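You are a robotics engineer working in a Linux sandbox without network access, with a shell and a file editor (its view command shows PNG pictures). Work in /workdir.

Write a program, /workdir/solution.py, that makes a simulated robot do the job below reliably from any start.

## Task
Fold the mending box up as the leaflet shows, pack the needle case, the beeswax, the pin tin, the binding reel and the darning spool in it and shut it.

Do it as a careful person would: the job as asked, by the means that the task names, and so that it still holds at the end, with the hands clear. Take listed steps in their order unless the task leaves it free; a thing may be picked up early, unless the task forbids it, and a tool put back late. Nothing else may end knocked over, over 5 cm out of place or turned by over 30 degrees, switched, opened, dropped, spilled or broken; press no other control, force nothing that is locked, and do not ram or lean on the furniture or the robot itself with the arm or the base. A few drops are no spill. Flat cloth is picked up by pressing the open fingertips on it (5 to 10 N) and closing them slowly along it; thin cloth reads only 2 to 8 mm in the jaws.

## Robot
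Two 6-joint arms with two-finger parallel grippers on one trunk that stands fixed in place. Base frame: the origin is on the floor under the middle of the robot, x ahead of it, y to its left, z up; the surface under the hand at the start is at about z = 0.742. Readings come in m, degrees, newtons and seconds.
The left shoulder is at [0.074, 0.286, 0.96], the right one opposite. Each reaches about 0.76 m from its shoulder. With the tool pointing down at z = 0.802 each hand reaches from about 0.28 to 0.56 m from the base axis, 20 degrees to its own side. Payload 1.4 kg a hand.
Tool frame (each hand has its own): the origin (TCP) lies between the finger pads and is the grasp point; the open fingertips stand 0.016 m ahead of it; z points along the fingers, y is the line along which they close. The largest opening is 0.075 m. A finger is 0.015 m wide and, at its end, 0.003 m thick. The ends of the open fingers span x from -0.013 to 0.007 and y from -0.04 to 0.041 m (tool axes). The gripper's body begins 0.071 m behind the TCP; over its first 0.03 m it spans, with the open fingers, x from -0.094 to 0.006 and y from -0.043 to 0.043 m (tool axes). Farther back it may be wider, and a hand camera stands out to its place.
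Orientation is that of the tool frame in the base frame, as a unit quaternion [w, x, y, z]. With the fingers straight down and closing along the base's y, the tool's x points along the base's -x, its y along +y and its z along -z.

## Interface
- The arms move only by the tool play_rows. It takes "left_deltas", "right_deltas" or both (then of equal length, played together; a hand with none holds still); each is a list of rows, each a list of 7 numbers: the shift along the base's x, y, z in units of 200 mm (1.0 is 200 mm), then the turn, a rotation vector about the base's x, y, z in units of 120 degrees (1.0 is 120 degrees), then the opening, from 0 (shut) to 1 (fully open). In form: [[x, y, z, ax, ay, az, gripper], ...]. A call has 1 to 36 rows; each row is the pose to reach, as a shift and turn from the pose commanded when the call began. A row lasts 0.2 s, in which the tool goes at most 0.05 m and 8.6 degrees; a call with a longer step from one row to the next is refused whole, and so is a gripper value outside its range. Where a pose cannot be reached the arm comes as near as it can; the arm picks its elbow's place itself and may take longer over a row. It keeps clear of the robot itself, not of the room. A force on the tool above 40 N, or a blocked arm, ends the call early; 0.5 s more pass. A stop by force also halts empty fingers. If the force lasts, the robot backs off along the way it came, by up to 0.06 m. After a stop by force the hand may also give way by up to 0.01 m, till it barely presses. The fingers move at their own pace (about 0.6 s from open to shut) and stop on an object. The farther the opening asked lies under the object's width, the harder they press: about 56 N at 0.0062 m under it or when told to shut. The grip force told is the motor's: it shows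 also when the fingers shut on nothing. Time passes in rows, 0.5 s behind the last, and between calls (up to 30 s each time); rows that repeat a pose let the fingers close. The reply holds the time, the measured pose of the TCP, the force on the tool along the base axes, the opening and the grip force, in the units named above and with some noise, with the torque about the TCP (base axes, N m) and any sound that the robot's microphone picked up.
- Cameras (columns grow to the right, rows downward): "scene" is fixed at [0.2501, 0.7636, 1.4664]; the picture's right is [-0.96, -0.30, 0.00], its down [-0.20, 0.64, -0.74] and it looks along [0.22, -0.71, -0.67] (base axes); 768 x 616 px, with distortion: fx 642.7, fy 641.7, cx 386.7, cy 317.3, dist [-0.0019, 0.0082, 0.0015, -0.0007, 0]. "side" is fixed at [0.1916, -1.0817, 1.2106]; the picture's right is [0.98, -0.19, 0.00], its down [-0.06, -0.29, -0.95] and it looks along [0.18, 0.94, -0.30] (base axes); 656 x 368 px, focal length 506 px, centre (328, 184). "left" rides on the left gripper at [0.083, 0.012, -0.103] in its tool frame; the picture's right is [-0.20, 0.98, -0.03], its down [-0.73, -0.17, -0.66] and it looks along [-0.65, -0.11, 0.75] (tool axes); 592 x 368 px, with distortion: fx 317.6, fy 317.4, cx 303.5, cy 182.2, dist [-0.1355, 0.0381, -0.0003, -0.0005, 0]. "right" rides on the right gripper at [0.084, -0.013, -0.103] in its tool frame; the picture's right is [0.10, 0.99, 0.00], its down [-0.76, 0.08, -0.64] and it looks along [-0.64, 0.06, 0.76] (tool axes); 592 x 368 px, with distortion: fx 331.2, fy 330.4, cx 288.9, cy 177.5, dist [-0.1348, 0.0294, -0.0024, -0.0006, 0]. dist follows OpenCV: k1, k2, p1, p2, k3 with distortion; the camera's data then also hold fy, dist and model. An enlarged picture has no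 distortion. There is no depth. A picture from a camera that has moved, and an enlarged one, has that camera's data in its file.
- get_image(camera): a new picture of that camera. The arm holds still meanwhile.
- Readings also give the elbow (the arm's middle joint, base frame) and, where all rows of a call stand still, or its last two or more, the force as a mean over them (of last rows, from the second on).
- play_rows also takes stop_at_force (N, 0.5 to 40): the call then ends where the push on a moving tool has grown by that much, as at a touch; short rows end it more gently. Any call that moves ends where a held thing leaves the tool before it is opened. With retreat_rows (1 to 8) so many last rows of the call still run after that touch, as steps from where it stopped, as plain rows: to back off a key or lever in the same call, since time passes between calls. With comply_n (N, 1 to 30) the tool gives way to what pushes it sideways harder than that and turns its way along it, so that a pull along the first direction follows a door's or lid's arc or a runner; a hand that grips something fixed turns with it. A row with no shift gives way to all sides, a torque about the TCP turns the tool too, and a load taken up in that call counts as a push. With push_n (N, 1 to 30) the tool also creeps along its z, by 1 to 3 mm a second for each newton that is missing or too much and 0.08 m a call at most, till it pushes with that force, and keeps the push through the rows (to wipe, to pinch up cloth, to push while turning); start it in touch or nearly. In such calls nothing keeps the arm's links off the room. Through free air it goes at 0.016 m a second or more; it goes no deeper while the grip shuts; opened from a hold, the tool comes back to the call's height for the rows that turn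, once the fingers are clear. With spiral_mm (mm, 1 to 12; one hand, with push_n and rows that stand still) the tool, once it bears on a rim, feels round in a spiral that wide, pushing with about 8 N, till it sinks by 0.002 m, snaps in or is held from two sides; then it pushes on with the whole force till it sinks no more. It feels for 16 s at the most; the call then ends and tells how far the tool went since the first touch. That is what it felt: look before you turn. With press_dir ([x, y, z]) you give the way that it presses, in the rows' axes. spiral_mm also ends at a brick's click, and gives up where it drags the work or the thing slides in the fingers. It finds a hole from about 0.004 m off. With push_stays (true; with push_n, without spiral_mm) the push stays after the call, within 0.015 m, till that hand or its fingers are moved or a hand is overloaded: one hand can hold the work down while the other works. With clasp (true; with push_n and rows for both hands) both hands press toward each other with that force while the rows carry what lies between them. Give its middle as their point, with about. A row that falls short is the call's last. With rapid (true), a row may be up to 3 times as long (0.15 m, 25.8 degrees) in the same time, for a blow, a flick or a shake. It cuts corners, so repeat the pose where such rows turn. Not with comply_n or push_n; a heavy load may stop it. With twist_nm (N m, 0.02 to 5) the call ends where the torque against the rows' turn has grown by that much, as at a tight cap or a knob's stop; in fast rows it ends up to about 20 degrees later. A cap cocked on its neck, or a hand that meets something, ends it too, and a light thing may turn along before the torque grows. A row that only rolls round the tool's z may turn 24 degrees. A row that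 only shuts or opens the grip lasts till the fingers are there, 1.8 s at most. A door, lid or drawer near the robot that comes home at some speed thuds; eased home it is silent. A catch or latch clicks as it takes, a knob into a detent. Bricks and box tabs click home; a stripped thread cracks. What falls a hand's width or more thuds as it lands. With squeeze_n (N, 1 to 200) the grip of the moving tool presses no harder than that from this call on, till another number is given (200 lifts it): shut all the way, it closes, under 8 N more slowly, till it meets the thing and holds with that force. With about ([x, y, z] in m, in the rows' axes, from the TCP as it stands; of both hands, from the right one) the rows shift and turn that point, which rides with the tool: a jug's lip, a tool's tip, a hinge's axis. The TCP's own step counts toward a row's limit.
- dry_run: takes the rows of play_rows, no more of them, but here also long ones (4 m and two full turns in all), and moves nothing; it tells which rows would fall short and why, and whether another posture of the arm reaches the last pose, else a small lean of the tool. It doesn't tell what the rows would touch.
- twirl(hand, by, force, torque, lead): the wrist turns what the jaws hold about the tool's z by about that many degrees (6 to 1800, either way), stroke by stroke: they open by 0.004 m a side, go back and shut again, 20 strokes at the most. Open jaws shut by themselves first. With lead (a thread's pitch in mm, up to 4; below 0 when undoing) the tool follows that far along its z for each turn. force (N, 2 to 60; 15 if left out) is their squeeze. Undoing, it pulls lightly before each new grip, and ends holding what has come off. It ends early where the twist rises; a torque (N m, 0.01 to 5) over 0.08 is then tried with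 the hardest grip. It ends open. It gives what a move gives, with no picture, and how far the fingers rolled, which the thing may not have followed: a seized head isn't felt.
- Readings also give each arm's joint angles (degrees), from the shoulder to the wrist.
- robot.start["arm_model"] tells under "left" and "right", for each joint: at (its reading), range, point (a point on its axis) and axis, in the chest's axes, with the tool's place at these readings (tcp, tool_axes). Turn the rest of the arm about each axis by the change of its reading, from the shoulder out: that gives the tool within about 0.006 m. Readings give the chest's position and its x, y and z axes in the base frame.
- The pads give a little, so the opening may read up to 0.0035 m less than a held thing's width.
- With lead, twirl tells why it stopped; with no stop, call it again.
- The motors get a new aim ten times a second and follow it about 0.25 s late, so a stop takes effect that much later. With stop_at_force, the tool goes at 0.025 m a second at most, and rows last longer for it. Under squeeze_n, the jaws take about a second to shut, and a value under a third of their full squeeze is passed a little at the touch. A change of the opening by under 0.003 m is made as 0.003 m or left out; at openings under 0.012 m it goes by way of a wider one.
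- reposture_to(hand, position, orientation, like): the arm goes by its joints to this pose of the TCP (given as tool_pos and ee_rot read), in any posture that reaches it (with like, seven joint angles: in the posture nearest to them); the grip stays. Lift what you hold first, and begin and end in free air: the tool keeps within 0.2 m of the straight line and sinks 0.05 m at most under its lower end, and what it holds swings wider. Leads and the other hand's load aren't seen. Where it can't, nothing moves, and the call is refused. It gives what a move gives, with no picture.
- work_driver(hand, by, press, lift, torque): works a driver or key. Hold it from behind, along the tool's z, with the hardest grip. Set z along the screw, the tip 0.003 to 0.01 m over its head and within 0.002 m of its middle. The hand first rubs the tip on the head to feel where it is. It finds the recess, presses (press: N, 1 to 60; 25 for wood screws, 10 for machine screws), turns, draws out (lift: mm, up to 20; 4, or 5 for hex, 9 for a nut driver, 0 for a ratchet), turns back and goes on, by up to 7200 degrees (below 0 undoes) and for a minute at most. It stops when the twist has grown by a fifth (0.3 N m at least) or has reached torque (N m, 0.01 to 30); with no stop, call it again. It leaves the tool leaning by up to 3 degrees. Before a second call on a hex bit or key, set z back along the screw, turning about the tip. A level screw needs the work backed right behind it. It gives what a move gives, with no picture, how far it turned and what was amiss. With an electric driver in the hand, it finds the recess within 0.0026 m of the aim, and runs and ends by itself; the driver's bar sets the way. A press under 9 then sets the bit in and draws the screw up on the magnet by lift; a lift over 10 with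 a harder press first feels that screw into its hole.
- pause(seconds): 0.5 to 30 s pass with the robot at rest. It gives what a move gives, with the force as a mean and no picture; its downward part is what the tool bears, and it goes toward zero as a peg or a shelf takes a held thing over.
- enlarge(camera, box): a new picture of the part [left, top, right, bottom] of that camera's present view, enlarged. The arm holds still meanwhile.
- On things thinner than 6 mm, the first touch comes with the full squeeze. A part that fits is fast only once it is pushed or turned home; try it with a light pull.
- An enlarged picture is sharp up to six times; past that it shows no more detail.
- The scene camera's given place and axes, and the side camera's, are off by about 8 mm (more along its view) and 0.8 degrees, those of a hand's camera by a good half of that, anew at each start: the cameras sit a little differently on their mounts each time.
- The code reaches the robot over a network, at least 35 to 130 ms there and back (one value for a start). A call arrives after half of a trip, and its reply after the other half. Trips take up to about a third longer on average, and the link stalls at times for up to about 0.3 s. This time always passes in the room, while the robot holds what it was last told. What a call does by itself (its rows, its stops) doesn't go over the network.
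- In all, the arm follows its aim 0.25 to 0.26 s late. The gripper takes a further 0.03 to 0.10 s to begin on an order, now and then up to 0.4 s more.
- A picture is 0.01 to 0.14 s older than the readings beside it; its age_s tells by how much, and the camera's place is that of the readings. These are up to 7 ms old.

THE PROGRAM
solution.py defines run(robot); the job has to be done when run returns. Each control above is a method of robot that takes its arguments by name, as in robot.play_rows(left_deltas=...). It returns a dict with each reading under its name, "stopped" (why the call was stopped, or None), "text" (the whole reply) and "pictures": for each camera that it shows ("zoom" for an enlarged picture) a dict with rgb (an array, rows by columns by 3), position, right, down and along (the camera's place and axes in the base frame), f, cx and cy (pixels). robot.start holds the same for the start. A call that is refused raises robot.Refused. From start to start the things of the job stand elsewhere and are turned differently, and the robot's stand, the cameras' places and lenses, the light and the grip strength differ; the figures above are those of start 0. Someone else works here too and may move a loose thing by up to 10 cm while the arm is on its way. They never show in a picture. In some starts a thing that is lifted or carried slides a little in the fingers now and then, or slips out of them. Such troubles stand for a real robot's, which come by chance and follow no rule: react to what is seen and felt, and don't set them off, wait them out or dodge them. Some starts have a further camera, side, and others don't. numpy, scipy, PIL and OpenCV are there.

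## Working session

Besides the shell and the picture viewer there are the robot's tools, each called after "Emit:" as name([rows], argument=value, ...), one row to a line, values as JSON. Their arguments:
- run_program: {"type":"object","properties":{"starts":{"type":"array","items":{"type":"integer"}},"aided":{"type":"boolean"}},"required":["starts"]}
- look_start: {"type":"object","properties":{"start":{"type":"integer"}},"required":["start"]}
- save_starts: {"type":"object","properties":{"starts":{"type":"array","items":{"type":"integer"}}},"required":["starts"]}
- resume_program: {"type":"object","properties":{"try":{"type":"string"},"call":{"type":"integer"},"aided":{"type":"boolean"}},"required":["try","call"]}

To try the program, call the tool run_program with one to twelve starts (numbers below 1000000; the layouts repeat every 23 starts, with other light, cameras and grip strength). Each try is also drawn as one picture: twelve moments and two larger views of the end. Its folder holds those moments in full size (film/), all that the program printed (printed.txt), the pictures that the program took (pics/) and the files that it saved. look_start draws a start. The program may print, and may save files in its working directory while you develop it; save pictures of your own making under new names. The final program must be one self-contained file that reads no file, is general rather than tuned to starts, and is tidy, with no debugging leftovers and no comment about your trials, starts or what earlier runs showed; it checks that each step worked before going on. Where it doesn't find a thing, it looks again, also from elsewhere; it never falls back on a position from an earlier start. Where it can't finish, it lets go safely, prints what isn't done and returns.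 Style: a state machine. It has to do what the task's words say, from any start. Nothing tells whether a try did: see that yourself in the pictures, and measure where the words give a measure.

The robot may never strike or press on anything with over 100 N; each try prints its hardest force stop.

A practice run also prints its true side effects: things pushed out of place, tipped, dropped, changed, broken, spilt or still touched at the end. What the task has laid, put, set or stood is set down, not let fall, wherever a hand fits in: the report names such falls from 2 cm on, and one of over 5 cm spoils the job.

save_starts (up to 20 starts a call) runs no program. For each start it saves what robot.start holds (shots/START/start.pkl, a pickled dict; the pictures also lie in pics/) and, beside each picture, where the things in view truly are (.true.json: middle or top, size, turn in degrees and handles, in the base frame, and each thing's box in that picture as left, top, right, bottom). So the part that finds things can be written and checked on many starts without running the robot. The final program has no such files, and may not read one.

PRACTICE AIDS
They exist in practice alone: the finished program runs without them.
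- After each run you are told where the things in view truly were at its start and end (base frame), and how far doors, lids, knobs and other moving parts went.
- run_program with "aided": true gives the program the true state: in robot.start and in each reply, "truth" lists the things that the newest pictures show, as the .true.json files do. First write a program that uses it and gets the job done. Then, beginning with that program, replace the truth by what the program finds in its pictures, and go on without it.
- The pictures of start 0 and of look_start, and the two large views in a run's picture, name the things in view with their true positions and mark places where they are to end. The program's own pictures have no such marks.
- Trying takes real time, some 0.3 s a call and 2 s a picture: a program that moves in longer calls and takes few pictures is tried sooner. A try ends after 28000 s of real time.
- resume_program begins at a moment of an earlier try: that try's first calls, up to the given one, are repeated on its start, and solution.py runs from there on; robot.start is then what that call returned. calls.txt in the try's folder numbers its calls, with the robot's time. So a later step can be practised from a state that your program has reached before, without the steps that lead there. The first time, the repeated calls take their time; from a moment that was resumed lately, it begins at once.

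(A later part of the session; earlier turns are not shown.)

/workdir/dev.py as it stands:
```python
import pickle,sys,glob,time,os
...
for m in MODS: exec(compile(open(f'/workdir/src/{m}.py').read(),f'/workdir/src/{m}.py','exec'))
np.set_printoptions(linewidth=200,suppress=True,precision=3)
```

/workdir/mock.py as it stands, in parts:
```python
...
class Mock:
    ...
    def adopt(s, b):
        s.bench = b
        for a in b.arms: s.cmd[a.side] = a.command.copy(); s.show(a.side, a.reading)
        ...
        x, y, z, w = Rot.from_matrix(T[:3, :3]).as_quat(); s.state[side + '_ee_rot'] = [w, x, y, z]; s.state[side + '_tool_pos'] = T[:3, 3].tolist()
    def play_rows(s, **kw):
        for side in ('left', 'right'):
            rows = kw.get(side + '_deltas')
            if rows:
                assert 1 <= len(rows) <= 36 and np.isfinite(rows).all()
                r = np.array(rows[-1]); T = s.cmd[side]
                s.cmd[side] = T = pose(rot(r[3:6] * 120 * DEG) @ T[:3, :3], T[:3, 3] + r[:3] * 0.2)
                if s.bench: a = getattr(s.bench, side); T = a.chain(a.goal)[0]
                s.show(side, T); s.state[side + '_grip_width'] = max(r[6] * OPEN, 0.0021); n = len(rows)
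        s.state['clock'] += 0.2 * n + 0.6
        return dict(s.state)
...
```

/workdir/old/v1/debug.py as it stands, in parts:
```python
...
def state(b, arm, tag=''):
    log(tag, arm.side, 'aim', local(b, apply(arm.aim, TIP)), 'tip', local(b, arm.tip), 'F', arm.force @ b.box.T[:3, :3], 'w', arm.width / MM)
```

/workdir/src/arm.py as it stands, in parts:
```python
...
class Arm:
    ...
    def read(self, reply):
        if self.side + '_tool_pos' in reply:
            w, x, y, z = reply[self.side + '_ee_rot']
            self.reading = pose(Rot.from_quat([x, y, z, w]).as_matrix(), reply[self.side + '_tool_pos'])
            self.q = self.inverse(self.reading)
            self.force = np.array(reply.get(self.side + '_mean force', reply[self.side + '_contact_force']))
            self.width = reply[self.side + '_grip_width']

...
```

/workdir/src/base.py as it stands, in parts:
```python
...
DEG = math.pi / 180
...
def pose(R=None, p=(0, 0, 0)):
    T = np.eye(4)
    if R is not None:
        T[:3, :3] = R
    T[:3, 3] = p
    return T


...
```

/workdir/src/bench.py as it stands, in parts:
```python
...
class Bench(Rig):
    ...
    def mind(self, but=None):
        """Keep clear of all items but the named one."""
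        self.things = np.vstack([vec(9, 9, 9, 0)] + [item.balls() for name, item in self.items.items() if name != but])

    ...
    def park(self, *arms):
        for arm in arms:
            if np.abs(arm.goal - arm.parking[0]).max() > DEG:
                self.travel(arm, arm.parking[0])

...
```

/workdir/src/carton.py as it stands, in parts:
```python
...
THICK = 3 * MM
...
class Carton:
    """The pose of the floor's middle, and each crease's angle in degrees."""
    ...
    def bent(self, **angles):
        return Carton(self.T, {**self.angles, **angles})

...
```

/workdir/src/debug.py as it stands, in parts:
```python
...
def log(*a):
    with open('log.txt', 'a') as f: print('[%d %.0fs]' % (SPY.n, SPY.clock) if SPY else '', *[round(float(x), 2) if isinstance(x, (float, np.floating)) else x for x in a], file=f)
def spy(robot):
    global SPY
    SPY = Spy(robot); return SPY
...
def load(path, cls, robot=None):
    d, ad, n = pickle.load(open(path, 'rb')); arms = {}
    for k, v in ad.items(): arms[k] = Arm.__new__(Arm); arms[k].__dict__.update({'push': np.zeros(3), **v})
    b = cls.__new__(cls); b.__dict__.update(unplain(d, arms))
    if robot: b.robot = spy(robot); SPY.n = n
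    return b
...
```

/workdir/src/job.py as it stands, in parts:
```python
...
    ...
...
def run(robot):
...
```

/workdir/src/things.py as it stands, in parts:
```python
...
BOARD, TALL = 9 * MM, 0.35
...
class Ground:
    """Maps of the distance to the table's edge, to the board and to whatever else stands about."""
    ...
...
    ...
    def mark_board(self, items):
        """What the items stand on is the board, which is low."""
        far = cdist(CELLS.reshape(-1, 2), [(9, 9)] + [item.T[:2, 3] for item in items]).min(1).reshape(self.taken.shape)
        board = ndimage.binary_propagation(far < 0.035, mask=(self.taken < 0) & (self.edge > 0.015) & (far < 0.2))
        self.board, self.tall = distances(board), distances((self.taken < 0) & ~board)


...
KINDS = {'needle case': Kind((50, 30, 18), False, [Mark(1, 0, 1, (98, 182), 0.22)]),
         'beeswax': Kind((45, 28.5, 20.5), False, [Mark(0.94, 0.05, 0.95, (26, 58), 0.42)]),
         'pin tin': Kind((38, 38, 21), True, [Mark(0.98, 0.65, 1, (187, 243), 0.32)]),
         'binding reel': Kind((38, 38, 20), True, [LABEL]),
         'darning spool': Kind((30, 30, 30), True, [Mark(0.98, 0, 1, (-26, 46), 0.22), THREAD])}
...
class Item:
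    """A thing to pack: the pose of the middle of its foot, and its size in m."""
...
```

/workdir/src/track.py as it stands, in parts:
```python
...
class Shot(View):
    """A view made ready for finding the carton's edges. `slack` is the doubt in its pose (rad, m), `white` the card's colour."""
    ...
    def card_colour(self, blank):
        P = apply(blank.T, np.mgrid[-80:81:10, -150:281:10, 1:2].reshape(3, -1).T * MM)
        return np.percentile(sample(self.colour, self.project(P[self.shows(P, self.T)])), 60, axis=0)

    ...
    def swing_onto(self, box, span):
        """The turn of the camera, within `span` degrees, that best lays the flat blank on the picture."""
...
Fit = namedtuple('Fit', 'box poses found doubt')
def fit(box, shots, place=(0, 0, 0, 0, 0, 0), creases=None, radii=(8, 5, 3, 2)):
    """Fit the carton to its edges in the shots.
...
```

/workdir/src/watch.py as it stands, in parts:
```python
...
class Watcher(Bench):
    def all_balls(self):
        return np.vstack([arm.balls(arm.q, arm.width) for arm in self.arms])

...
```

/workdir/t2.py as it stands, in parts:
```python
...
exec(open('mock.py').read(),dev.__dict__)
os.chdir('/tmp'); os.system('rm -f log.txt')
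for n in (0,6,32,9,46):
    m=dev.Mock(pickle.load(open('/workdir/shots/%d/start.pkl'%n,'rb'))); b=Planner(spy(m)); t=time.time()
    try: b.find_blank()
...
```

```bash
        """Make sure, with the hands at the work, that the carton has stayed where it was."""
        shots = self.views_of(self.box.outline(), 0.02) + [self.hand_shot(arm) for arm in arms]
        result = fit(self.box, shots, (0, 0, 0.02, 0.003, 0.003, 0), dict.fromkeys(NAMES[1:], 0.5), (6, 4, 3, 2))
        count, part = share(result.found)
        check_box(self, result, shots, self.box, 'glance', [])  #D
        if count > 50 and part > 0.55:
            self.box = result.box
        elif sum(len(f['good']) for f in result.found) > 100 and part < 0.45:
            raise Stuck('the box has been moved')
'''
open('src/watch.py','w').write(w)

s=open('src/track.py').read()
s=s.replace("slack=(0.1 * DEG, 0.5 * MM)):","slack=(0.1 * DEG, 0.5 * MM), white=None):").replace("self.balls, self.slack = balls, np.repeat(slack, 3)","self.balls, self.slack, self.white = balls, np.repeat(slack, 3), white").replace("`slack` is the doubt in its pose (rad, m).","`slack` is the doubt in its pose (rad, m), `white` the card's colour.")
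s+='''

def in_doubt(result, crease, worked):
    """Whether the pictures gainsay a panel, or show too little of one that was just worked."""
    sought = sum((f['index'] == NAMES.index(crease)).sum() for f in result.found)
    return share(result.found, [crease])[1] < 0.4 and sought > 20 or worked and result.doubt[crease] > 1.2
'''
open('src/track.py','w').write(s)

s=open('src/things.py').read()
s=s.replace('''    def __init__(self, blank, shots):
        P =''','''    def __init__(self, blank=None, shots=()):
        self.edge = self.taken = self.board = self.tall = np.ones(CELLS.shape[:2])
        if shots:
            self.map(blank, shots)

    def map(self, blank, shots):
        """The table is what has the tint that is seen beside the flat blank."""
        P =''')
s=s.replace('''        self.taken = ndimage.binary_opening((weights > 0) & ~bare & ((self.edge > 0.015) | (CELLS[..., 0] > 0.55)), iterations=3)
        self.board, self.tall = distances(self.taken & False), distances(self.taken)
''','''        self.taken = self.tall = distances(ndimage.binary_opening((weights > 0) & ~bare & ((self.edge > 0.015) | (CELLS[..., 0] > 0.55)), iterations=3))
''')
s=s.replace("[item.T[:2, 3] for item in items])","[(9, 9)] + [item.T[:2, 3] for item in items])").replace("mask=self.taken &","mask=(self.taken < 0) &").replace("distances(self.taken & ~board)","distances((self.taken < 0) & ~board)")
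open('src/things.py','w').write(s)

s=open('src/plan.py').read()
s=s.replace("class Planner(Bench)","class Planner(Watcher)")
s=s.replace("def offers(self, stock, M, arms=None):","def offers(self, stock, M, arms, least):").replace("""            ease = min(ease, stock.hand_ease(arm, k), 1)
            if ease > 0.25:""","""            if bound < least:
                return
            ease = min(ease, stock.hand_ease(arm, k), 1)
            if ease > max(0.25, least + stock.cost[k]):""").replace("""                if ease > 0.25:
                    yield""","""                if ease > max(0.25, least + stock.cost[k]):
                    yield""")
s=s.replace("def plan(self, stock, hold=None, M=np.eye(4), enough=9.0, arms=None, avoid=None):","def plan(self, stock, M=np.eye(4), least=-1.0, enough=9.0, arms=None, avoid=None):").replace(''' `hold` is the force with which the other hand presses, and the spots where it may."""''',''' Its merit is over `least`; the search ends at one that has `enough`."""''')
s=s.replace("self.offers(stock, M, arms)","self.offers(stock, M, arms, least)").replace("if hold:","if stock.step.pin:").replace("*hold)","*stock.step.pin)").replace("if ease > 0.25 and (best is None or ease - stock.cost[k] > best.merit):","if ease > 0.25 and ease - stock.cost[k] > (best.merit if best else least):")
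s=s.replace("def __init__(self, box, script, options):\n        made = [(option, *script(box, **option)) for option in options]","def __init__(self, box, step):\n        made = [(option, *step.script(box, **option)) for option in step.options]").replace("self.box, self.script, self.options, self.cost = box, script,","self.box, self.step, self.options, self.cost = box, step,")
s=s.replace("'merit arm option pin swept'","'merit arm step option pin swept'").replace("arm, stock.options[k], pin","arm, stock.step, stock.options[k], pin")
a=s.index("    def duet"); b=s.index("def bulk")
s=s[:a]+'''    def duet(self, lead, seconds, *terms):
        """Plans for one arm to take the lead, and the other one the rest while it keeps clear of the first; or None."""
        firsts = filter(None, (self.plan(lead, *terms, arms=[arm]) for arm in self.arms))
        return best_team([first] + [self.plan(stock, *terms, arms=[self.other(first.arm)], avoid=first.swept) for stock in seconds] for first in firsts)

    def elbow_room(self):
        """For each of PLACES, how far the carton would be from what stands about, and its tray from the table's edge."""
        def spread(local):
            x, y = level_axes(PLACES[..., 2] * DEG)
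            return PLACES[..., None, :] * (1, 1, 0) + local[:, :1] * x[..., None, :] + local[:, 1:2] * y[..., None, :]

        local = apply(inv(self.box.T), self.box.outline()[::5])
        P, loose = spread(local), [item.T[:2, 3] for item in self.items.values() if self.level(item.T[:3, 3]) != self.table + THICK]
        about = np.minimum(self.ground.board, self.ground.tall - 0.01)
        about = np.min([about] + [np.linalg.norm(CELLS - place, axis=2) - 0.03 for place in loose], 0)
        room = np.minimum(lookup(about, P), P[..., 0] - np.where(local[:, 2] > 0.06, 0.14, 0.08)).min(-1)
        return np.minimum(room, lookup(self.ground.edge, spread(np.array(mirrored((0.07, -0.1), (0.07, 0.1))))).min(-1) + 0.02)

    def better_place(self, team_at):
        """A route for the carton to a place where the work is easy. `team_at(M, least, enough)` gives the plans for it moved by M."""
        here, room = vec(*self.box.T[:2, 3], wrap(heading(self.box.T) + 1.2) / DEG - 1.2 / DEG), self.elbow_room()
        toll = np.maximum(0.025 - room, 0) ** 2 * 8000
        node = start = np.unravel_index(np.linalg.norm((PLACES - here) / (0.02, 0.02, 7.5), axis=3).argmin(), room.shape)
        effort, hop = np.full(room.shape, 1e6), np.linalg.norm(np.mgrid[-1:2, -1:2, -1:2], axis=0)
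        effort[start] = 0
        for _ in range(70):
            effort = np.minimum(effort, ndimage.grey_erosion(effort, structure=-hop, mode='nearest') + toll)
        best, likely = -0.8, np.argwhere((room > 0.018) & (np.indices(room.shape)[:2] % 2 == 0).all(0))
        for k in sorted(map(tuple, likely), key=lambda k: effort[k]):
            least, merit = max(best + 0.015 * effort[k] + 0.05, -0.1), 0.7
            for turn in (0, -5, 5):
                team = least < merit and team_at(self.place(PLACES[k] + (0, 0, turn)) @ inv(self.box.T), least, merit)
                merit = min(merit, worth(team))
            if merit > least:
                best, node = merit - 0.015 * effort[k], k
        log('place', PLACES[node], best, effort[node], room[node])  #D
        if node == start:
            raise Stuck('there is no place for the box where the hands can work on it')
        route = []
        while node != start:
            route.append(PLACES[node])
            around = [tuple(np.clip(np.add(node, d), 0, np.subtract(room.shape, 1))) for d in itertools.product((-1, 0, 1), repeat=3)]
            node = min((k for k in around if k != node), key=lambda k: effort[k] + math.dist(k, node))
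        route = np.array([here] + route[::-1])
        route[1:-1] = (route[:-2] + route[1:-1] + route[2:]) / 3
        return [self.place(p) for p in route[:0:-2][::-1]]

    def place(self, where):
        return pose(rot(UP * where[2] * DEG), (*where[:2], self.table + THICK / 2))


def worth(team):
    return min(plan.merit for plan in team) if team and all(team) else -9


def best_team(teams):
    return max((team for team in teams if worth(team) > -9), key=worth, default=None)


'''+s[b:]
s=s.replace("Plan = namedtuple","PLACES = np.moveaxis(np.mgrid[0.22:0.55:0.02, 0:0.45:0.02, -217.5:76:7.5], 0, -1)\nPlan = namedtuple")
open('src/plan.py','w').write(s)

s=open('src/ways.py').read()
a=s.index("def seating"); b=s.index("def edge_fold"); s=s[:a]+s[b:]
s=s.replace('''def resting(''','''def round_item(box, item, yaw, tilt, gap):
    """Stations that come down to an item from above the walls."""
    R = item.T[:3, :3] @ aimed(-UP, level_axes(yaw * DEG)[0]) @ rot(vec(0, tilt * DEG, 0))
    T = tip_at(R, item.T[:3, 3] + UP * item.size[2] / 2 + 2 * MM * R[:, 0])
    T = backed(T, (blade(T, 0)[:, 2].min() - item.T[2, 3] - 4.5 * MM) / R[2, 2])
    return [Station('over', shifted(T, UP * (box.T[2, 3] + 0.064 - item.T[2, 3])), gap, box),
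            Station('near', shifted(T, UP * item.size[2]), gap, box), Station('meet', T, gap, box, ['floor'])]


def picking(box, item, yaw, tilt, play):
    way = round_item(box, item, yaw, tilt, item.size[int(yaw % 180 == 0)] + play * MM)
    return way + [way[0]._replace(phase='lift', gap=0.0)], (18 - play) / 30 + abs(tilt) / 300 + 0.15 * (yaw % 180 != 0 and not item.round)


def stowed(box, item):
    """Whether an item stands on the carton's floor, out of the way of the wings and the flap."""
    return (np.abs(apply(inv(box.T), item.balls()[:, :3])[:, :2] - (0, 4 * MM)) < (0.076, 0.06)).all()


def stowing(box, item, yaw, tilt, slot, turn, others):
    item = item.placed(box.T @ pose(rot(UP * turn * DEG), vec(*slot, 1.5) * MM))
    way = round_item(box, item, yaw, tilt, item.size[int(yaw % 180 == 0)] + 8 * MM)
    room = min([ball_gap(item.balls(), other.balls()) for other in others] + [0.012])
    return way + [way[0]._replace(phase='leave')], (0.012 - room) / 0.01 + abs(tilt) / 300 + 0.1 * (turn % 180 != 0 and not item.round)


def resting(''')
open('src/ways.py','w').write(s)
E
cat > src/hands.py <<'E'


# ---------------------------------------------------------------------------------------------
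# Carrying out the steps
# ---------------------------------------------------------------------------------------------

# worked: the creases that it bends. dwell: seconds to hold the bend. pin: the other hand's force, and where it may press.
Step = namedtuple('Step', 'script options worked dwell pin', defaults=((), 0, None))
FLIPS = (1, -1)
SLOTS = [(0, 2), (-47, -29), (47, -29), (-47, 33), (47, 33)]


def carry_step(panels, route, twists=(0,), **more):
    return Step(carrying, choices(panel=panels, along=(-40, 0, 40), twist=twists, skew=(-45, -20, 0, 20, 45), flip=FLIPS, route=[route]), **more)


class Hands(Planner):
    def __init__(self, robot):
        super().__init__(robot)
        self.worked, self.source, self.locked = (), None, False

    def way(self, plan):
        return plan.step.script(self.box, **plan.option)[0]

    def arrange(self, team_at):
        """The plans that `team_at` gives, after sliding the carton to where it gives good ones if need be."""
        for moves in range(6):
            team = team_at(np.eye(4), -1, 9)
            if worth(team) > (0.3 if moves == 0 else 0.15 - 0.15 * moves):
                return team
            try:
                route = self.better_place(team_at)
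                plan = self.slide_plan(route)
            except Stuck:
                if team:
                    return team
                raise
            self.perform(plan)
        raise Stuck('the box does not get to where the hands can work on it')

    def slide_plan(self, route):
        """A plan for sliding the carton along as much of the route as one grip allows."""
        box = self.box
        handles = [['front']] * self.locked + [[name for name in NAMES if name[:-1] in kinds and box[name] > 18] for kinds in (('side',), ('ear', 'rear'))]
        handles = [panels for panels in handles if panels][:2 if self.locked or min(box['sideL'], box['sideR']) < 18 else 1]
        for least, length, panels in itertools.product((0.3, -0.3), range(len(route), 0, -1), handles):
            plan = self.plan(Repertoire(box, carry_step(panels, route[:length], (0,) if min(box[p] for p in panels) > 60 else (0, 15, 30))), least=least)
            if plan:
                return plan
        raise Stuck('no hand can take hold of the box to move it')

    def work(self, steps):
        """Do whichever of these steps comes easiest."""
        def team_at(*terms):
            if self.box not in stocks:
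                stocks[self.box] = [Repertoire(self.box, step) for step in steps]
            return best_team([self.plan(stock, *terms)] for stock in stocks[self.box])

        stocks = {}
        plan, = self.arrange(team_at)
        self.perform(plan)
        return plan

    def approach(self, plan):
        """Bring the hand to its first station, and give its way for the carton as it is seen from there."""
        log('==', plan.step.script.__name__, plan.arm.side, *['%s=%s' % kv for kv in plan.option.items() if kv[0] not in ('route', 'item', 'others')], plan.merit)  #D
        first = self.way(plan)[0]
        self.travel(plan.arm, plan.arm.reach(first.T), first.gap)
        self.glance(plan.arm)
        return self.way(plan)

    def go(self, arm, way, *phases, speed=0.06, **options):
        self.follow({arm: [(s.T, s.gap, s.push) for s in way if s.phase in phases]}, speed, **options)

    def bear(self, arm, stations, limit=14):
        """Push through the stations, with as much force as it takes to keep up with them."""
        extra = 0
        for s in stations:
            usual, way = np.linalg.norm(s.push), unit(s.push)
            for _ in range(4):
                force = np.clip(usual + extra, 0, limit)
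                self.move(arm, shifted(s.T, GIVE * force * way), gap=s.gap, push=force * way, speed=0.04)
                lag = (apply(arm.aim, TIP) - arm.tip) @ way
                extra = force - usual + 230 * lag
                if lag < 3 * MM or force == limit:
                    break
            trace(self, arm, s)  #D
            if lag > 0.015:
                raise Stuck('the card is jammed')

    def lock(self, arm):
        """Drag the pinched double wall down until its tabs click into the floor."""
        self.move(arm, squeeze_n=10)
        for force in (10, 16, 22):
            self.move(arm, shifted(arm.aim, -MM * UP), push=-force * UP)
            self.take(self.robot.pause(seconds=1))
        self.move(arm)
        self.move(arm, gap=0.014, speed=0.003)
        self.move(arm, squeeze_n=200)

    def perform(self, plan):
        """Carry out a plan for one hand, and see what has come of it."""
        arm, other, step = plan.arm, self.other(plan.arm), plan.step
        self.park(arm if step.pin else other)
        if step.pin:
            self.travel(other, other.reach(shifted(plan.pin, 0.04 * UP)), 0.0)
            self.move(other, shifted(plan.pin, 0.004 * UP), speed=0.05)
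            self.move(other, push=-step.pin[0] * UP)
        way, self.worked = self.approach(plan), step.worked
        try:
            for phase in dict.fromkeys(s.phase for s in way[1:]):
                part = [s for s in way if s.phase == phase]
                if phase in ('bend', 'raise', 'roll') and part[0].push.any():
                    self.bear(arm, part)
                else:
                    self.go(arm, way, phase, speed=0.03 if phase in ('meet', 'grip', 'press') else 0.06)
                    if phase in ('grip', 'bend', 'lift', 'press'): trace(self, arm, part[-1])  #D
                if phase == 'near':
                    self.settle(arm)
                if phase in ('grip', 'press') and not MM < arm.width < 0.013:
                    raise Stuck('the fingers missed the card')
                if phase in ('press', 'carry') and 'inner' in step.worked:
                    self.lock(arm)
                if phase in ('bend', 'carry') and step.dwell:
                    self.take(self.robot.pause(seconds=step.dwell))
        finally:
            reached = min(reversed(part), key=lambda s: np.dot(apart(s.T, arm.T), (1, 0.1))).box
            self.box = reached.placed(reached.T if step.script is carrying else self.box.T)
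        if step.pin:
            self.park(arm)
            self.move(other)
            self.move(other, shifted(other.aim, 0.04 * UP))
        self.survey(*step.worked)

    def let_go(self):
        """Put back whatever is held, and take both hands away from the work; one that pins the carton goes last."""
        if self.source and self.source[0].width > 0.012:
            arm, way = self.source
            self.travel(arm, arm.reach(way[0].T))
            self.move(arm, way[2].T)
        self.source = None
        for arm in sorted(self.arms, key=lambda arm: -arm.push[2]):
            if self.clearances(arm, arm.q[None], arm.width).min() < 0.03:
                gap = arm.width + 0.016 if arm.gap < arm.width - MM else arm.gap
                self.play({arm: [(arm.q, gap, np.zeros(3))]}, 0.05, squeeze_n=200)
                ways = [np.clip(arm.reach(shifted(backed(arm.T, back), up * UP)), arm.low, arm.high) for back, up in ((0.045, 0), (0.03, 0.02), (0, 0.045))]
                room = [np.minimum(self.clearances(arm, np.linspace(arm.q, q, 8), gap).min(1), 0.01).sum() for q in ways]
                self.play({arm: [(ways[np.argmax(room)], gap, np.zeros(3))]}, 0.05)
            self.park(arm)

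    def transfer(self, name):
        """Take an item from wherever it is and set it down in the carton."""
        def team_at(*terms):
            if self.box not in stocks:
                stocks[self.box] = []
                for tilt, yaws in itertools.product((0, 15, -15, 30, -30, 42, -42), [range(0, 360, 15)] if item.round else [(0, 180), (90, 270)]):
                    pick = Repertoire(self.box, Step(picking, choices(item=[item], yaw=yaws, tilt=[tilt], play=(18, 10))))
                    picks = list(filter(None, (self.plan(pick, arms=[arm]) for arm in self.arms)))
                    options = choices(item=[item], yaw=yaws[:1], tilt=[tilt], slot=SLOTS, turn=range(0, 360, 30), others=[others()])
                    stocks[self.box] += itertools.product(picks, [Repertoire(self.box, Step(stowing, options))] if picks else [])
            return best_team([pick, self.plan(stock, *terms, arms=[pick.arm])] for pick, stock in stocks[self.box] if pick.merit > terms[1])

        def others():
            return [other for other in self.items.values() if other.name != name]

        item, stocks = self.items[name], {}
        self.mind(but=name)
        pick, stow = self.arrange(team_at)
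        arm, way = pick.arm, self.way(pick)
        log('== pack', name, arm.side, *['%s=%s' % kv for p in (pick, stow) for kv in p.option.items() if kv[0] not in ('item', 'others')], pick.merit, stow.merit)  #D
        self.park(self.other(arm))
        self.travel(arm, arm.reach(way[0].T), way[0].gap)
        shot = self.hand_shot(arm)
        unseen = self.spot_items([name], [shot]) and self.spot_items([name], self.views_of(item.T[None, :3, 3], 0.11))
        self.mind(but=name)
        seen = self.items[name]
        turn = wrap(2 * (heading(seen.T) - heading(item.T))) / 2
        if unseen and shot.shows(item.balls()[:, :3], shot.T).mean() > 0.9 or apart(seen.T, item.T)[0] > 0.012 or abs(turn) > 15 * DEG and not item.round:
            raise Stuck('the %s has been moved' % name)
        seen = seen.placed(pose(rot(UP * turn * (not item.round)) @ item.T[:3, :3], (*seen.T[:2, 3], item.T[2, 3])))
        way = picking(self.box, **{**pick.option, 'item': seen})[0]
        self.go(arm, way, 'near')
        self.settle(arm)
        self.go(arm, way, 'meet', speed=0.04)
        self.settle(arm, within=1.5 * MM)
        self.move(arm, gap=0.0, squeeze_n=14)
        self.take(self.robot.pause(seconds=1))
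        log('  grip', arm.width / MM, seen.size / MM)  #D
        if arm.width < 0.012:
            raise Stuck('the fingers missed the %s' % name)
        self.source = arm, way
        self.go(arm, way, 'lift')
        self.travel(arm, arm.reach(self.way(stow)[0].T), margin=0.02)
        self.glance()
        over, near, down, _ = self.way(stow)
        self.move(arm, over.T, near.T, speed=0.06)
        self.settle(arm)
        self.move(arm, shifted(down.T, -3 * MM * UP), speed=0.03)
        if arm.width < 0.012:
            raise Stuck('the %s has slipped out' % name)
        self.source = None
        self.move(arm, gap=arm.width + 9 * MM, speed=0.01)
        self.items[name] = item.placed(self.box.T @ pose(rot(UP * stow.option['turn'] * DEG), vec(*stow.option['slot'], 1.5) * MM))
        self.move(arm, over.T, speed=0.06, squeeze_n=200)
        self.mind()

    def lower_lid(self, push, hold):
        """One hand steadies the tray while the other brings the lid over until its wings are between the walls."""
        self.park(push.arm)
        steady = self.approach(hold)
        self.go(hold.arm, steady, 'near')
        self.settle(hold.arm)
        self.go(hold.arm, steady, 'meet', 'hold', speed=0.03)
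        way = self.approach(push)
        self.go(push.arm, way, 'near')
        self.settle(push.arm)
        self.bear(push.arm, [s for s in way if s.phase == 'raise'])
        self.bear(push.arm, [s for s in way if s.phase == 'lower'])
        self.go(hold.arm, steady, 'leave', speed=0.03)
        self.box = self.box.bent(back=90, lid=58)

    def tuck_flap(self, push, tuck):
        """The second hand takes over the lid, and tucks the flap in while the first stands behind the carton."""
        one, two = push.arm, tuck.arm
        result = find_carton(self.box, self.views_of(self.box.outline(), 0.02) + [self.hand_shot(two)], 0.016, 6, ('lid', 'flap'))
        check_box(self, result, [], self.box, 'lowered', [])  #D
        if share(result.found)[0] > 50 and share(result.found)[1] > 0.5:
            self.box = result.box
        two.bias = np.zeros(3)
        way, behind = self.approach(tuck), self.way(push)
        self.go(two, way, 'near')
        self.settle(two)
        self.go(two, way, 'hold', speed=0.03)
        self.go(one, behind, 'round')
        self.settle(one)
        brace, = (s.T for s in behind if s.phase == 'brace')
        self.move(one, brace, speed=0.03)
        back, unloaded = self.box.along(0, 1), (one.bias, two.bias)
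        for s in way:
            if s.phase == 'free':
                one.bias, two.bias = unloaded
            if s.phase in ('tuck', 'free', 'shut', 'press'):
                counter = -back * max(s.push @ back, 0)
                self.follow({two: [(shifted(s.T, GIVE * s.push), s.gap, s.push)], one: [(shifted(brace, GIVE * counter), 0.0, counter)]}, 0.03)
                if s.phase == 'tuck':
                    self.settle(one, two, within=1.5 * MM, free={one: [back], two: [back, UP]})
                trace(self, two, s)  #D
        self.take(self.robot.pause(seconds=8))
        self.go(one, behind, 'leave')
        self.go(two, way, 'ease', 'leave')
        self.box = self.box.bent(back=88, lid=93, flap=86)
E
cat > src/job.py <<'E'


# ---------------------------------------------------------------------------------------------
# The job, as a state machine. After every action the next state is read from what was seen.
# ---------------------------------------------------------------------------------------------

FLOOR = list(itertools.product((-60, 0, 60), (-45, 0, 45)))
POSTURES = [dict(tilt=tilt, bearing=bearing, roll=roll, follow=follow) for tilt, step in ((0, 360), (20, 60), (40, 45))
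            for bearing in range(0, 360, step) for roll in range(0, 360, 45) for follow in (0, 0.7)]
SIDES, EARS, WINGS = ('sideL', 'sideR'), ('rearL', 'rearR', 'earL', 'earR'), ('wingL', 'wingR')
State = namedtuple('State', 'task due action tries')


class Job(Hands):
    def __init__(self, robot):
        super().__init__(robot)
        self.ready, self.upset = False, False
        self.squared, self.packed, self.bends, self.tries = set(), set(), {}, Counter()

    def states(self):
        """The states in the leaflet's order: the task, whether it is still due, its action, and how often that may run."""
        def open_tray(due):
            return lambda: not self.locked and due()

        return [State('clear the hands', lambda: self.upset, self.recover, 30),
                State('find the box', lambda: not self.ready, self.prepare, 3),
                State('raise the side walls', open_tray(lambda: self.under(70, SIDES)), self.raise_side, 16),
                State('fold in the ears', open_tray(lambda: self.box['front'] < 70 and self.under(80, EARS)), self.fold_ear, 14),
                State('raise the front wall', open_tray(lambda: self.under(14, ['front'])), lambda: self.rock('front', 65, 0), 5),
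                State('square the side walls', open_tray(lambda: self.box['front'] < 70 and set(SIDES) - self.squared), self.square_side, 14),
                State('lock the front wall', lambda: not self.locked, self.roll_front, 6),
                State('raise the back wall', lambda: self.under(22, ['back']), lambda: self.rock('back', 90, 10), 5),
                State('fold the wings and the flap', lambda: not self.lid_down() and self.under(82, WINGS) + self.under(42, ['flap']), self.fold_edge, 14),
                State('pack the items', lambda: len(self.packed) < len(KINDS), self.pack, 20),
                State('shut the lid', lambda: self.box['back'] + self.box['lid'] < 176, self.shut, 5)]

    def run(self):
        while True:
            state = next((state for state in self.states() if state.due()), None)
            if state is None:
                return print('The box is folded, packed and shut.')
            if self.tries[state.task] == state.tries:
                return print('Not done: could not %s, nor do what comes after that.' % state.task)
            if self.ready and not self.tries[state.task]: save(self, state.task.split()[0] + '_' + state.task.split()[2])  #D
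            self.tries[state.task] += 1
            try:
                state.action()
            except (Stuck, self.robot.Refused) as trouble:
                log('STUCK', state.task, trouble)  #D
                print('Trying to %s: %s' % (state.task, trouble))
                self.upset = True

    def under(self, angle, creases):
        return [name for name in creases if self.box[name] < angle]

    def lid_down(self):
        return self.box['back'] + self.box['lid'] > 135

    def overbend(self, crease, usual, wanted):
        """How far to bend a crease: farther than last time by as much as it then sprang back too far."""
        return min(max(usual, self.bends[crease] + min(wanted - self.box[crease], 10)), usual + 20) if crease in self.bends else usual

    def bend(self, steps):
        plan = self.work(steps)
        self.bends[plan.step.worked[0]] = plan.option.get('angle', 0)

    def recover(self):
        self.let_go()
        if self.ready:
            self.survey(*self.worked)
            self.locked &= self.box['front'] > 75
        self.upset = False

    def prepare(self):
        self.find_blank()
        self.map_ground([self.fixed_shot(min(self.fixed))])
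        shots = [shot for arm in self.arms for shot in self.calibrate(arm)]
        for y in (0.35, 0.1, -0.1):
            shots += self.view_from(vec(0.42, y, self.table), 0.42)
        self.park(*self.arms)
        self.refind_blank()
        self.map_ground(shots + [self.fixed_shot(min(self.fixed))])
        self.seek_items(KINDS)
        self.ground.mark_board(self.items.values())
        show_ground(self, shots)  #D
        self.ready = True

    def raise_side(self):
        """A flat side wall gives no hold; so one of its ears is lifted first, and the wall swung up by that in two goes."""
        steps = []
        for side in self.under(70, SIDES):
            ears = ['ear' + side[-1], 'rear' + side[-1]]
            if self.box[side] < 25 and len(self.under(18, ears)) == 2:
                steps += [Step(ear_lift, choices(ear=[ear], flip=FLIPS, follow=[0.35]), [ear], pin=(20, FLOOR)) for ear in ears]
            else:
                ear = max(ears, key=self.box.angles.get)
                angle, backward, dwell = (85, 0, 0) if self.box[side] < 25 else (152, 12, 10)
                options = choices(ear=[ear], twist=(0, 12, 24, 36), skew=range(-50, 71, 15), flip=FLIPS, angle=[angle], backward=[backward])
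                steps.append(Step(side_fold, options, [side, ear], dwell))
        self.work(steps)

    def fold_ear(self):
        self.bend([Step(ear_fold, [dict(posture, ear=ear, angle=self.overbend(ear, 153, 89)) for posture in POSTURES], [ear], 8, (12, FLOOR))
                   for ear in self.under(80, EARS)])
        self.squared.clear()

    def rock(self, crease, angle, dwell):
        self.work([Step(rocking, choices(crease=[crease], side=SIDES, skew=(0, 10, 20, 30, 38, 46), flip=FLIPS, angle=[angle]), [crease], dwell)])

    def square_side(self):
        steps = [carry_step([side], [], [95 - self.box[side]], worked=[side], dwell=5) for side in SIDES if side not in self.squared]
        self.squared.update(self.work(steps).step.worked)

    def roll_front(self):
        worked, self.heard = ['front', 'inner'], ''
        if self.box['front'] > 75 and self.box['top'] + self.box['inner'] > 150:
            self.work([carry_step(['front'], [], worked=worked)])
        else:
            self.squared.clear()
            options = choices(x=(-30, 0, 30), skew=(-40, -20, 0, 20, 40), flip=FLIPS, tilt=(20, 30, 40))
            self.work([Step(rolling, options, worked, pin=(25, list(itertools.product((-50, -25, 0, 25, 50), (10, 35)))))])
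        self.locked = self.box['front'] > 80 and 'click' in self.heard

    def fold_edge(self):
        """Wings take two goes, as the wrist cannot turn far enough for one."""
        bends = [('flap', self.overbend('flap', 108, 52), 0)] if self.box['flap'] < 42 else []
        bends += [(wing, 100, 0) if self.box[wing] < 30 else (wing, self.overbend(wing, 150, 89), 10) for wing in self.under(82, WINGS)]
        self.bend([Step(edge_fold, choices(panel=[panel], along=(-40, 40), skew=range(-60, 61, 15), flip=FLIPS, twist=(0, 18, 35),
                                           sink=(0, 20, 40) if panel == 'flap' else (0, 25), angle=[angle]), [panel], dwell) for panel, angle, dwell in bends])

    def pack(self):
        """Pack the item that is hardest to reach; after the last one, see that all lie where the lid can shut over them."""
        self.worked, left = (), [name for name in KINDS if name not in self.packed]
        found = set(left) - set(self.seek_items(left))
        if not found:
            raise Stuck('the %s is nowhere to be seen' % left[0])
        name = max(sorted(found), key=lambda name: min(np.linalg.norm(self.items[name].T[:3, 3] - arm.base) for arm in self.arms))
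        self.transfer(name)
        self.packed.add(name)
        if len(self.packed) == len(KINDS):
            unseen = self.spot_items(KINDS, self.view_from(self.box.at(0, 0), 0.26))
            if unseen:
                self.seek_items(unseen)
            self.packed = {name for name, item in self.items.items() if stowed(self.box, item)}
            self.survey()

    def shut(self):
        def team_at(*terms):
            if self.box not in stocks:
                stocks[self.box] = [Repertoire(self.box, step) for step in steps]
            return self.duet(stocks[self.box][0], stocks[self.box][1:], *terms)

        stocks, skews = {}, range(-45, 46, 15)
        steps = [Step(lid_push, choices(x=(-30, 0, 30), tilt=(30, 40, 52), bearing=range(120, 241, 20), roll=(-30, 0, 30, 150, 180, 210))),
                 Step(steadying, choices(depth=(8, 10, 13), skew=skews, flip=FLIPS)), Step(tucking, choices(x=(-25, 0, 25), skew=skews, flip=FLIPS))]
        push, hold, tuck = self.arrange(team_at)
        self.worked = ('back', 'lid', 'flap')
        self.lower_lid(push, hold)
        self.tuck_flap(push, tuck)
        self.survey('back', 'lid')


def run(robot):
    robot = spy(robot)  #D
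    Job(robot).run()
E
sed -i 's/^STIFFNESS = vec(80, 80, 80, 10, 10, 10)/&\nGIVE = 0.45 * MM  # how far the fingertips yield to each newton without the readings showing it/' src/arm.py
python3 - <<'E'
s=open('/workdir/src/debug.py').read()
a=s.index('def peek'); b=s.index('def local')
s=s[:a]+s[b:]
s=s[:s.index('def state(')]
s=s.replace("('colour', 'pale', 'dark')","('colour', 'pale', 'dark', 'grain')").replace("return type(o)(plain(v) for v in o)","return (list if isinstance(o, list) else tuple)(plain(v) for v in o)").replace("; pickle.dump(REC, open('rec.pkl', 'wb'))","").replace("; REC = []","")
s=s.replace("""            if 'truth' in r: s.truth = {t['name'].replace('mending box ', ''): t for t in r['truth']}
""","""            if name in ('play_rows', 'pause'): s.truth = {}
            elif 'truth' in r: s.truth.update({t['name'].replace('mending box ', ''): t for t in r['truth']})
""")
s+='''
MEND = True
def true_pose(t): return pose(rot(UP * t['yaw'] * DEG), t['centre'])
def true_box(b):
    if 'mending box' not in SPY.truth or not hasattr(b, 'off'): return None
    T = b.off @ true_pose(SPY.truth['mending box']); T[2, 3] = b.box.T[2, 3]
    return Carton(T, {**b.box.angles, **true_angles()})
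def jpeg(shots):
    out = plain(shots)
    for s in out: s['d']['rgb'] = cv2.imencode('.webp', s['d']['rgb'], [cv2.IMWRITE_WEBP_QUALITY, 101])[1]
    return out
def check_box(b, r, shots, guess, worked, unsure):
    t = true_box(b); e = ''
    if t: e = 'ERR %.1fmm %.1f ' % tuple(np.divide(apart(t.T, r.box.T), (MM, DEG))) + ' '.join('%s%+.0f' % (k, r.box[k] - v) for k, v in true_angles().items() if abs(r.box[k] - v) > 4) + ' tilt' * (SPY.truth['mending box'].get('tilt', 0) > 1)
    log('  ' + (worked if isinstance(worked, str) else 'survey (%.3f %.3f %.0f) ' % (*r.box.T[:2, 3], heading(r.box.T) / DEG) + ' '.join('%s=%.0f' % (k, r.box[k]) for k in worked)), '%d %.2f' % share(r.found), *unsure, e)
    pickle.dump(dict(plain(dict(true=t, known=list(true_angles()), guess=guess, worked=worked, got=r.box)), shots=jpeg(shots)), open('look_%04d.pkl' % SPY.n, 'wb'))
def mend_box(b):
    t = true_box(b)
    if t and MEND and (apart(t.T, b.box.T)[0] > .006 or any(abs(b.box[k] - v) > 9 for k, v in true_angles().items() if k not in ('top', 'inner'))): log('MENDED'); b.box = t
def check_item(b, name, item, shots):
    t = SPY.truth.get(name)
    if hasattr(b, 'off'):
        e = (item.T[:3, 3] + UP * item.size[2] / 2 - apply(b.off, t['centre'])) / MM if t and item else np.zeros(3)
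        if not item or np.abs(e).max() > 5:
            log('  item', name, item and item.note, e); pickle.dump(dict(plain(dict(true=t, box=b.box, table=b.table)), shots=jpeg(shots)), open('item_%04d.pkl' % SPY.n, 'wb'))
    return item
def show_ground(b, shots):
    s = b.fixed_shot(min(b.fixed)); g = b.ground
    if 'mending box' in SPY.truth: b.off = b.box.T @ inv(true_pose(SPY.truth['mending box']))
    im = sample(s.rgb, s.project(np.dstack([CELLS, 0 * CELLS[..., 0] + b.table]))) // 2
    im[g.edge < 0, 2] += 100; im[g.board < 0, 1] += 100; im[g.tall < 0, 0] += 120; cv2.imwrite('ground.png', im[::-1, ::-1, ::-1])
    pickle.dump(dict(plain(dict(box=b.box, items=b.items, truth=SPY.truth)), shots=jpeg(shots + [s])), open('ground.pkl', 'wb')); log('items', len(b.items))
def trace(b, arm, s):
    if not hasattr(b, 'off'): return
    b.robot.get_image(camera=min(b.fixed))
    log('    .', s.phase, 'err', (arm.tip - apply(arm.aim, TIP)) @ b.box.T[:3, :3] / MM, 'F %.1f w %.1f' % (np.linalg.norm(arm.push), arm.width / MM),
        ' '.join('%s=%.0f/%.0f' % (k, v, s.box[k]) for k, v in sorted(true_angles().items()) if abs(v - b.box[k]) > 4 or abs(v - s.box[k]) > 4))
'''
open('/workdir/src/debug.py','w').write(s)
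s=open('/workdir/src/arm.py').read()
s=''.join(l for l in s.splitlines(True) if 'REC.append' not in l); open('/workdir/src/arm.py','w').write(s)
E
sed -i "s/^MODS=.*/MODS='base carton vision track things arm bench watch ways plan hands job debug'.split()/" dev.py
cat > build.sh <<'E'
#!/bin/bash
# dev build; extra modules (e.g. r) are appended
cd /workdir/src; cat $(for m in base carton vision track things arm bench watch ways plan hands job debug "$@"; do echo $m.py; done) > ../solution.py; python3 -m py_compile ../solution.py
E
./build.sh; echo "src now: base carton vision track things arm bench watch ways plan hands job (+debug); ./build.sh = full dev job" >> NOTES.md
```

```text
(no output)
```

```bash
cd /workdir && cat > dry.py <<'E'
from dev import *
import dev,tempfile
exec(open('/workdir/mock.py').read(),dev.__dict__)
class Dry(Job):
    def prepare(s):
        import json
        sh=Shot(s.robot.start['pictures']['scene'],balls=s.all_balls()); tr=json.load(open('/workdir/shots/%d/pics/000_scene.true.json'%s.n)); 
        T={}
        for f in glob.glob('/workdir/shots/%d/pics/*.true.json'%s.n):
            j=json.load(open(f)); T.update({t['name']:t for t in (j if isinstance(j,list) else next(v for v in j.values() if isinstance(v,list)))})
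        s.box=Carton(true_pose(T['mending box'])); s.table=s.box.T[2,3]-THICK/2
        sh.slack=np.repeat((.8*DEG,.02),3); sh.T=sh.swing_onto(s.box,3); sh.T=fit(s.box,[sh]).poses[0]; sh.white=sh.card_colour(s.box)
        s.ground=Ground(s.box,[sh]); s.items={k:Item(k,pose(true_pose(T[k])[:3,:3],(*T[k]['centre'][:2],s.table+BOARD))) for k in KINDS}
        s.ground.mark_board(s.items.values()); s.mind(); s.park(*s.arms); s.ready=True
    def glance(s,*a): pass
    def perform(s,plan): s.last=plan; super().perform(plan)
    def survey(s,*w):
        s.park(*s.arms); p=getattr(s,'last',None); s.last=None
        if not p: return
        f=p.step.script
        if f is ear_fold: s.box=s.box.bent(**{w[0]:89})
        if f is side_fold: s.box=s.box.bent(**{w[0]:43 if p.option['angle']<100 else 86})
        if f is rocking: s.box=s.box.bent(**{w[0]:27 if w[0]=='front' else 37})
        if f is edge_fold: s.box=s.box.bent(**{w[0]:50 if p.option['angle']<120 else 88})
        if f is carrying and w: s.box=s.box.bent(**{w[0]:87})
        elif f is carrying: s.box=s.box.bent(**{p.option['panel']:s.box[p.option['panel']]-p.option['twist']})
        if f is rolling: s.heard='click'; s.box=s.box.bent(top=81,inner=98)
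    def seek_items(s,n): s.park(*s.arms); return []
    def spot_items(s,n,sh): return []
    def views_of(s,*a): return []
dev.save=lambda *a:None; dev.check_box=lambda *a:None
dev.find_carton=lambda b,*a:Fit(b,[],[dict(good=np.zeros(1),index=np.zeros(1))],{})
for n in map(int,sys.argv[1:]):
    os.makedirs('/tmp/dry/%d'%n,exist_ok=True); os.chdir('/tmp/dry/%d'%n); os.system('rm -f log.txt')
    m=dev.Mock(pickle.load(open('/workdir/shots/%d/start.pkl'%n,'rb'))); m.Refused=KeyboardInterrupt
    b=Dry(spy(m)); b.n=n; m.adopt(b); t=time.time(); b.run()
    L=open('log.txt').read(); print('#',n,'cpu %.0f sim %.0f'%(time.time()-t,m.state['clock']),'moves',L.count('] place'),'min merit',sorted(float(l.split()[-1]) for l in L.splitlines() if '==' in l)[:3],flush=True)
E
timeout 550 python3 dry.py 18 2>&1 | tail; cut -c1-110 /tmp/dry/18/log.txt | sed 's/\[[0-9]* /[/' | grep -v carrying | head -60
```

```text
Trying to pack the items: the fingers missed the binding reel
Trying to pack the items: the fingers missed the binding reel
Trying to pack the items: the fingers missed the binding reel
Trying to pack the items: the fingers missed the binding reel
Trying to pack the items: the fingers missed the binding reel
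Trying to pack the items: the fingers missed the binding reel
Trying to pack the items: the fingers missed the binding reel
Trying to pack the items: the fingers missed the binding reel
Not done: could not pack the items, nor do what comes after that.
# 18 cpu 96 sim 1024 moves 8 min merit [0.34, 0.45, 0.61]
[15s] == ear_lift left ear=rearL flip=-1 follow=0.35 0.95
[36s] == side_fold left ear=rearL twist=24 skew=10 flip=-1 angle=85 backward=0 0.92
[62s] == ear_lift left ear=earR flip=-1 follow=0.35 0.45
[86s] == side_fold right ear=earR twist=36 skew=25 flip=1 angle=85 backward=0 0.8
[105s] == side_fold right ear=earR twist=0 skew=25 flip=1 angle=152 backward=12 0.93
[137s] place [  0.38   0.28 -82.5 ] 0.6 5.97 0.08
[153s] == side_fold left ear=rearL twist=12 skew=-5 flip=-1 angle=152 backward=12 0.89
[191s] == ear_fold left tilt=0 bearing=0 roll=270 follow=0 ear=rearL angle=153 0.34
[226s] place [  0.42   0.28 -60.  ] 0.55 3.83 0.11
[245s] == ear_fold right tilt=40 bearing=0 roll=270 follow=0 ear=earR angle=153 0.61
[280s] place [  0.34   0.2  -22.5 ] 0.54 7.93 0.05
[305s] == ear_fold left tilt=20 bearing=180 roll=270 follow=0 ear=rearR angle=153 0.67
[339s] place [0.34 0.2  0.  ] 0.56 3.0 0.07
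[362s] == ear_fold right tilt=40 bearing=0 roll=270 follow=0 ear=earL angle=153 0.61
[396s] == rocking left crease=front side=sideL skew=20 flip=1 angle=65 1.0
[466s] == rolling right x=0 skew=-20 flip=-1 tilt=30 0.63
[518s] place [  0.38   0.24 -22.5 ] 0.56 4.46 0.09
[532s] == rocking left crease=back side=sideL skew=46 flip=-1 angle=90 0.84
[562s] == edge_fold left panel=wingL along=40 skew=-30 flip=-1 twist=18 sink=0 angle=100 0.82
[579s] == edge_fold left panel=flap along=-40 skew=30 flip=-1 twist=35 sink=0 angle=108 0.76
[596s] place [  0.34   0.32 -52.5 ] 0.61 6.29 0.03
[612s] == edge_fold left panel=wingL along=-40 skew=15 flip=-1 twist=0 sink=25 angle=150 0.84
[641s] place [  0.34   0.36 -97.5 ] 0.6 6.83 0.03
[659s] == edge_fold left panel=wingR along=-40 skew=0 flip=1 twist=35 sink=0 angle=100 0.88
[678s] == edge_fold left panel=wingR along=-40 skew=-15 flip=1 twist=0 sink=25 angle=150 0.84
[706s] place [  0.34   0.28 -97.5 ] 0.64 4.0 0.05
[720s] == pack binding reel right yaw=135 tilt=-42 play=18 yaw=0 tilt=-42 slot=(0, 2) turn=0 0.76 0.86
[729s]   grip 2.1 [38. 38. 20.]
[729s] STUCK pack the items the fingers missed the binding reel
[735s] == pack binding reel right yaw=135 tilt=-42 play=18 yaw=0 tilt=-42 slot=(0, 2) turn=0 0.76 0.86
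[744s]   grip 2.1 [38. 38. 20.]
[744s] STUCK pack the items the fingers missed the binding reel
[750s] == pack binding reel right yaw=135 tilt=-42 play=18 yaw=0 tilt=-42 slot=(0, 2) turn=0 0.76 0.86
[759s]   grip 2.1 [38. 38. 20.]
[759s] STUCK pack the items the fingers missed the binding reel
[765s] == pack binding reel right yaw=135 tilt=-42 play=18 yaw=0 tilt=-42 slot=(0, 2) turn=0 0.76 0.86
[774s]   grip 2.1 [38. 38. 20.]
[774s] STUCK pack the items the fingers missed the binding reel
[780s] == pack binding reel right yaw=135 tilt=-42 play=18 yaw=0 tilt=-42 slot=(0, 2) turn=0 0.76 0.86
[789s]   grip 2.1 [38. 38. 20.]
[789s] STUCK pack the items the fingers missed the binding reel
[795s] == pack binding reel right yaw=135 tilt=-42 play=18 yaw=0 tilt=-42 slot=(0, 2) turn=0 0.76 0.86
[804s]   grip 2.1 [38. 38. 20.]
[804s] STUCK pack the items the fingers missed the binding reel
[810s] == pack binding reel right yaw=135 tilt=-42 play=18 yaw=0 tilt=-42 slot=(0, 2) turn=0 0.76 0.86
[820s]   grip 2.1 [38. 38. 20.]
[820s] STUCK pack the items the fingers missed the binding reel
[826s] == pack binding reel right yaw=135 tilt=-42 play=18 yaw=0 tilt=-42 slot=(0, 2) turn=0 0.76 0.86
[835s]   grip 2.1 [38. 38. 20.]
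[835s] STUCK pack the items the fingers missed the binding reel
[842s] == pack binding reel right yaw=135 tilt=-42 play=18 yaw=0 tilt=-42 slot=(0, 2) turn=0 0.76 0.86
[850s]   grip 2.1 [38. 38. 20.]
[850s] STUCK pack the items the fingers missed the binding reel
[856s] == pack binding reel right yaw=135 tilt=-42 play=18 yaw=0 tilt=-42 slot=(0, 2) turn=0 0.76 0.86
[866s]   grip 2.1 [38. 38. 20.]
[866s] STUCK pack the items the fingers missed the binding reel
[872s] == pack binding reel right yaw=135 tilt=-42 play=18 yaw=0 tilt=-42 slot=(0, 2) turn=0 0.76 0.86
[882s]   grip 2.1 [38. 38. 20.]
[882s] STUCK pack the items the fingers missed the binding reel
[888s] == pack binding reel right yaw=135 tilt=-42 play=18 yaw=0 tilt=-42 slot=(0, 2) turn=0 0.76 0.86
```

```bash
cd /workdir && sed -i "s/max(r\[6\] \* OPEN, 0.0021); n = len(rows)/max(r[6] * OPEN, 0.03 if s.__dict__.get('sq') == 14 else 0.0021); n = len(rows)/; s/^    def play_rows(s, \*\*kw):/&\n        s.sq = kw.get('squeeze_n', s.__dict__.get('sq'))/" mock.py && (timeout 550 python3 dry.py 18 2>&1 | tail -4 & timeout 550 python3 dry.py 3 2>&1 | tail -4; wait);  cut -c1-130 /tmp/dry/18/log.txt | sed 's/\[[0-9]* /[/' | grep -v 'carrying\|grip' | tail -12
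```

```text
The box is folded, packed and shut.
# 3 cpu 139 sim 927 moves 10 min merit [0.39, 0.4, 0.42]
The box is folded, packed and shut.
# 18 cpu 149 sim 1105 moves 12 min merit [0.34, 0.45, 0.53]
[821s] place [  0.34   0.2  -90.  ] 0.47 2.41 0.05
[838s] == pack beeswax right yaw=180 tilt=-15 play=18 yaw=0 tilt=-15 slot=(47, -29) turn=0 0.93 0.95
[863s] place [  0.34   0.08 -90.  ] 0.33 6.0 0.03
[881s] == pack needle case right yaw=180 tilt=0 play=18 yaw=0 tilt=0 slot=(0, 2) turn=0 0.96 1.0
[918s] == pack pin tin left yaw=255 tilt=0 play=18 yaw=0 tilt=0 slot=(47, -29) turn=330 1.0 0.6
[942s] == pack beeswax left yaw=270 tilt=-15 play=18 yaw=90 tilt=-15 slot=(-47, -29) turn=150 0.75 0.71
[963s] == pack binding reel left yaw=0 tilt=-15 play=18 yaw=0 tilt=-15 slot=(-47, 33) turn=300 0.95 0.53
[984s] == pack darning spool left yaw=0 tilt=-15 play=18 yaw=0 tilt=-15 slot=(47, 33) turn=210 0.95 0.94
[1015s] place [   0.38    0.16 -142.5 ] 0.56 9.29 0.04
[1035s] == steadying left depth=10 skew=-15 flip=-1 0.88
[1042s] == lid_push right x=0 tilt=40 bearing=140 roll=0 0.87
[1065s] == tucking left x=0 skew=-15 flip=-1 0.9
```

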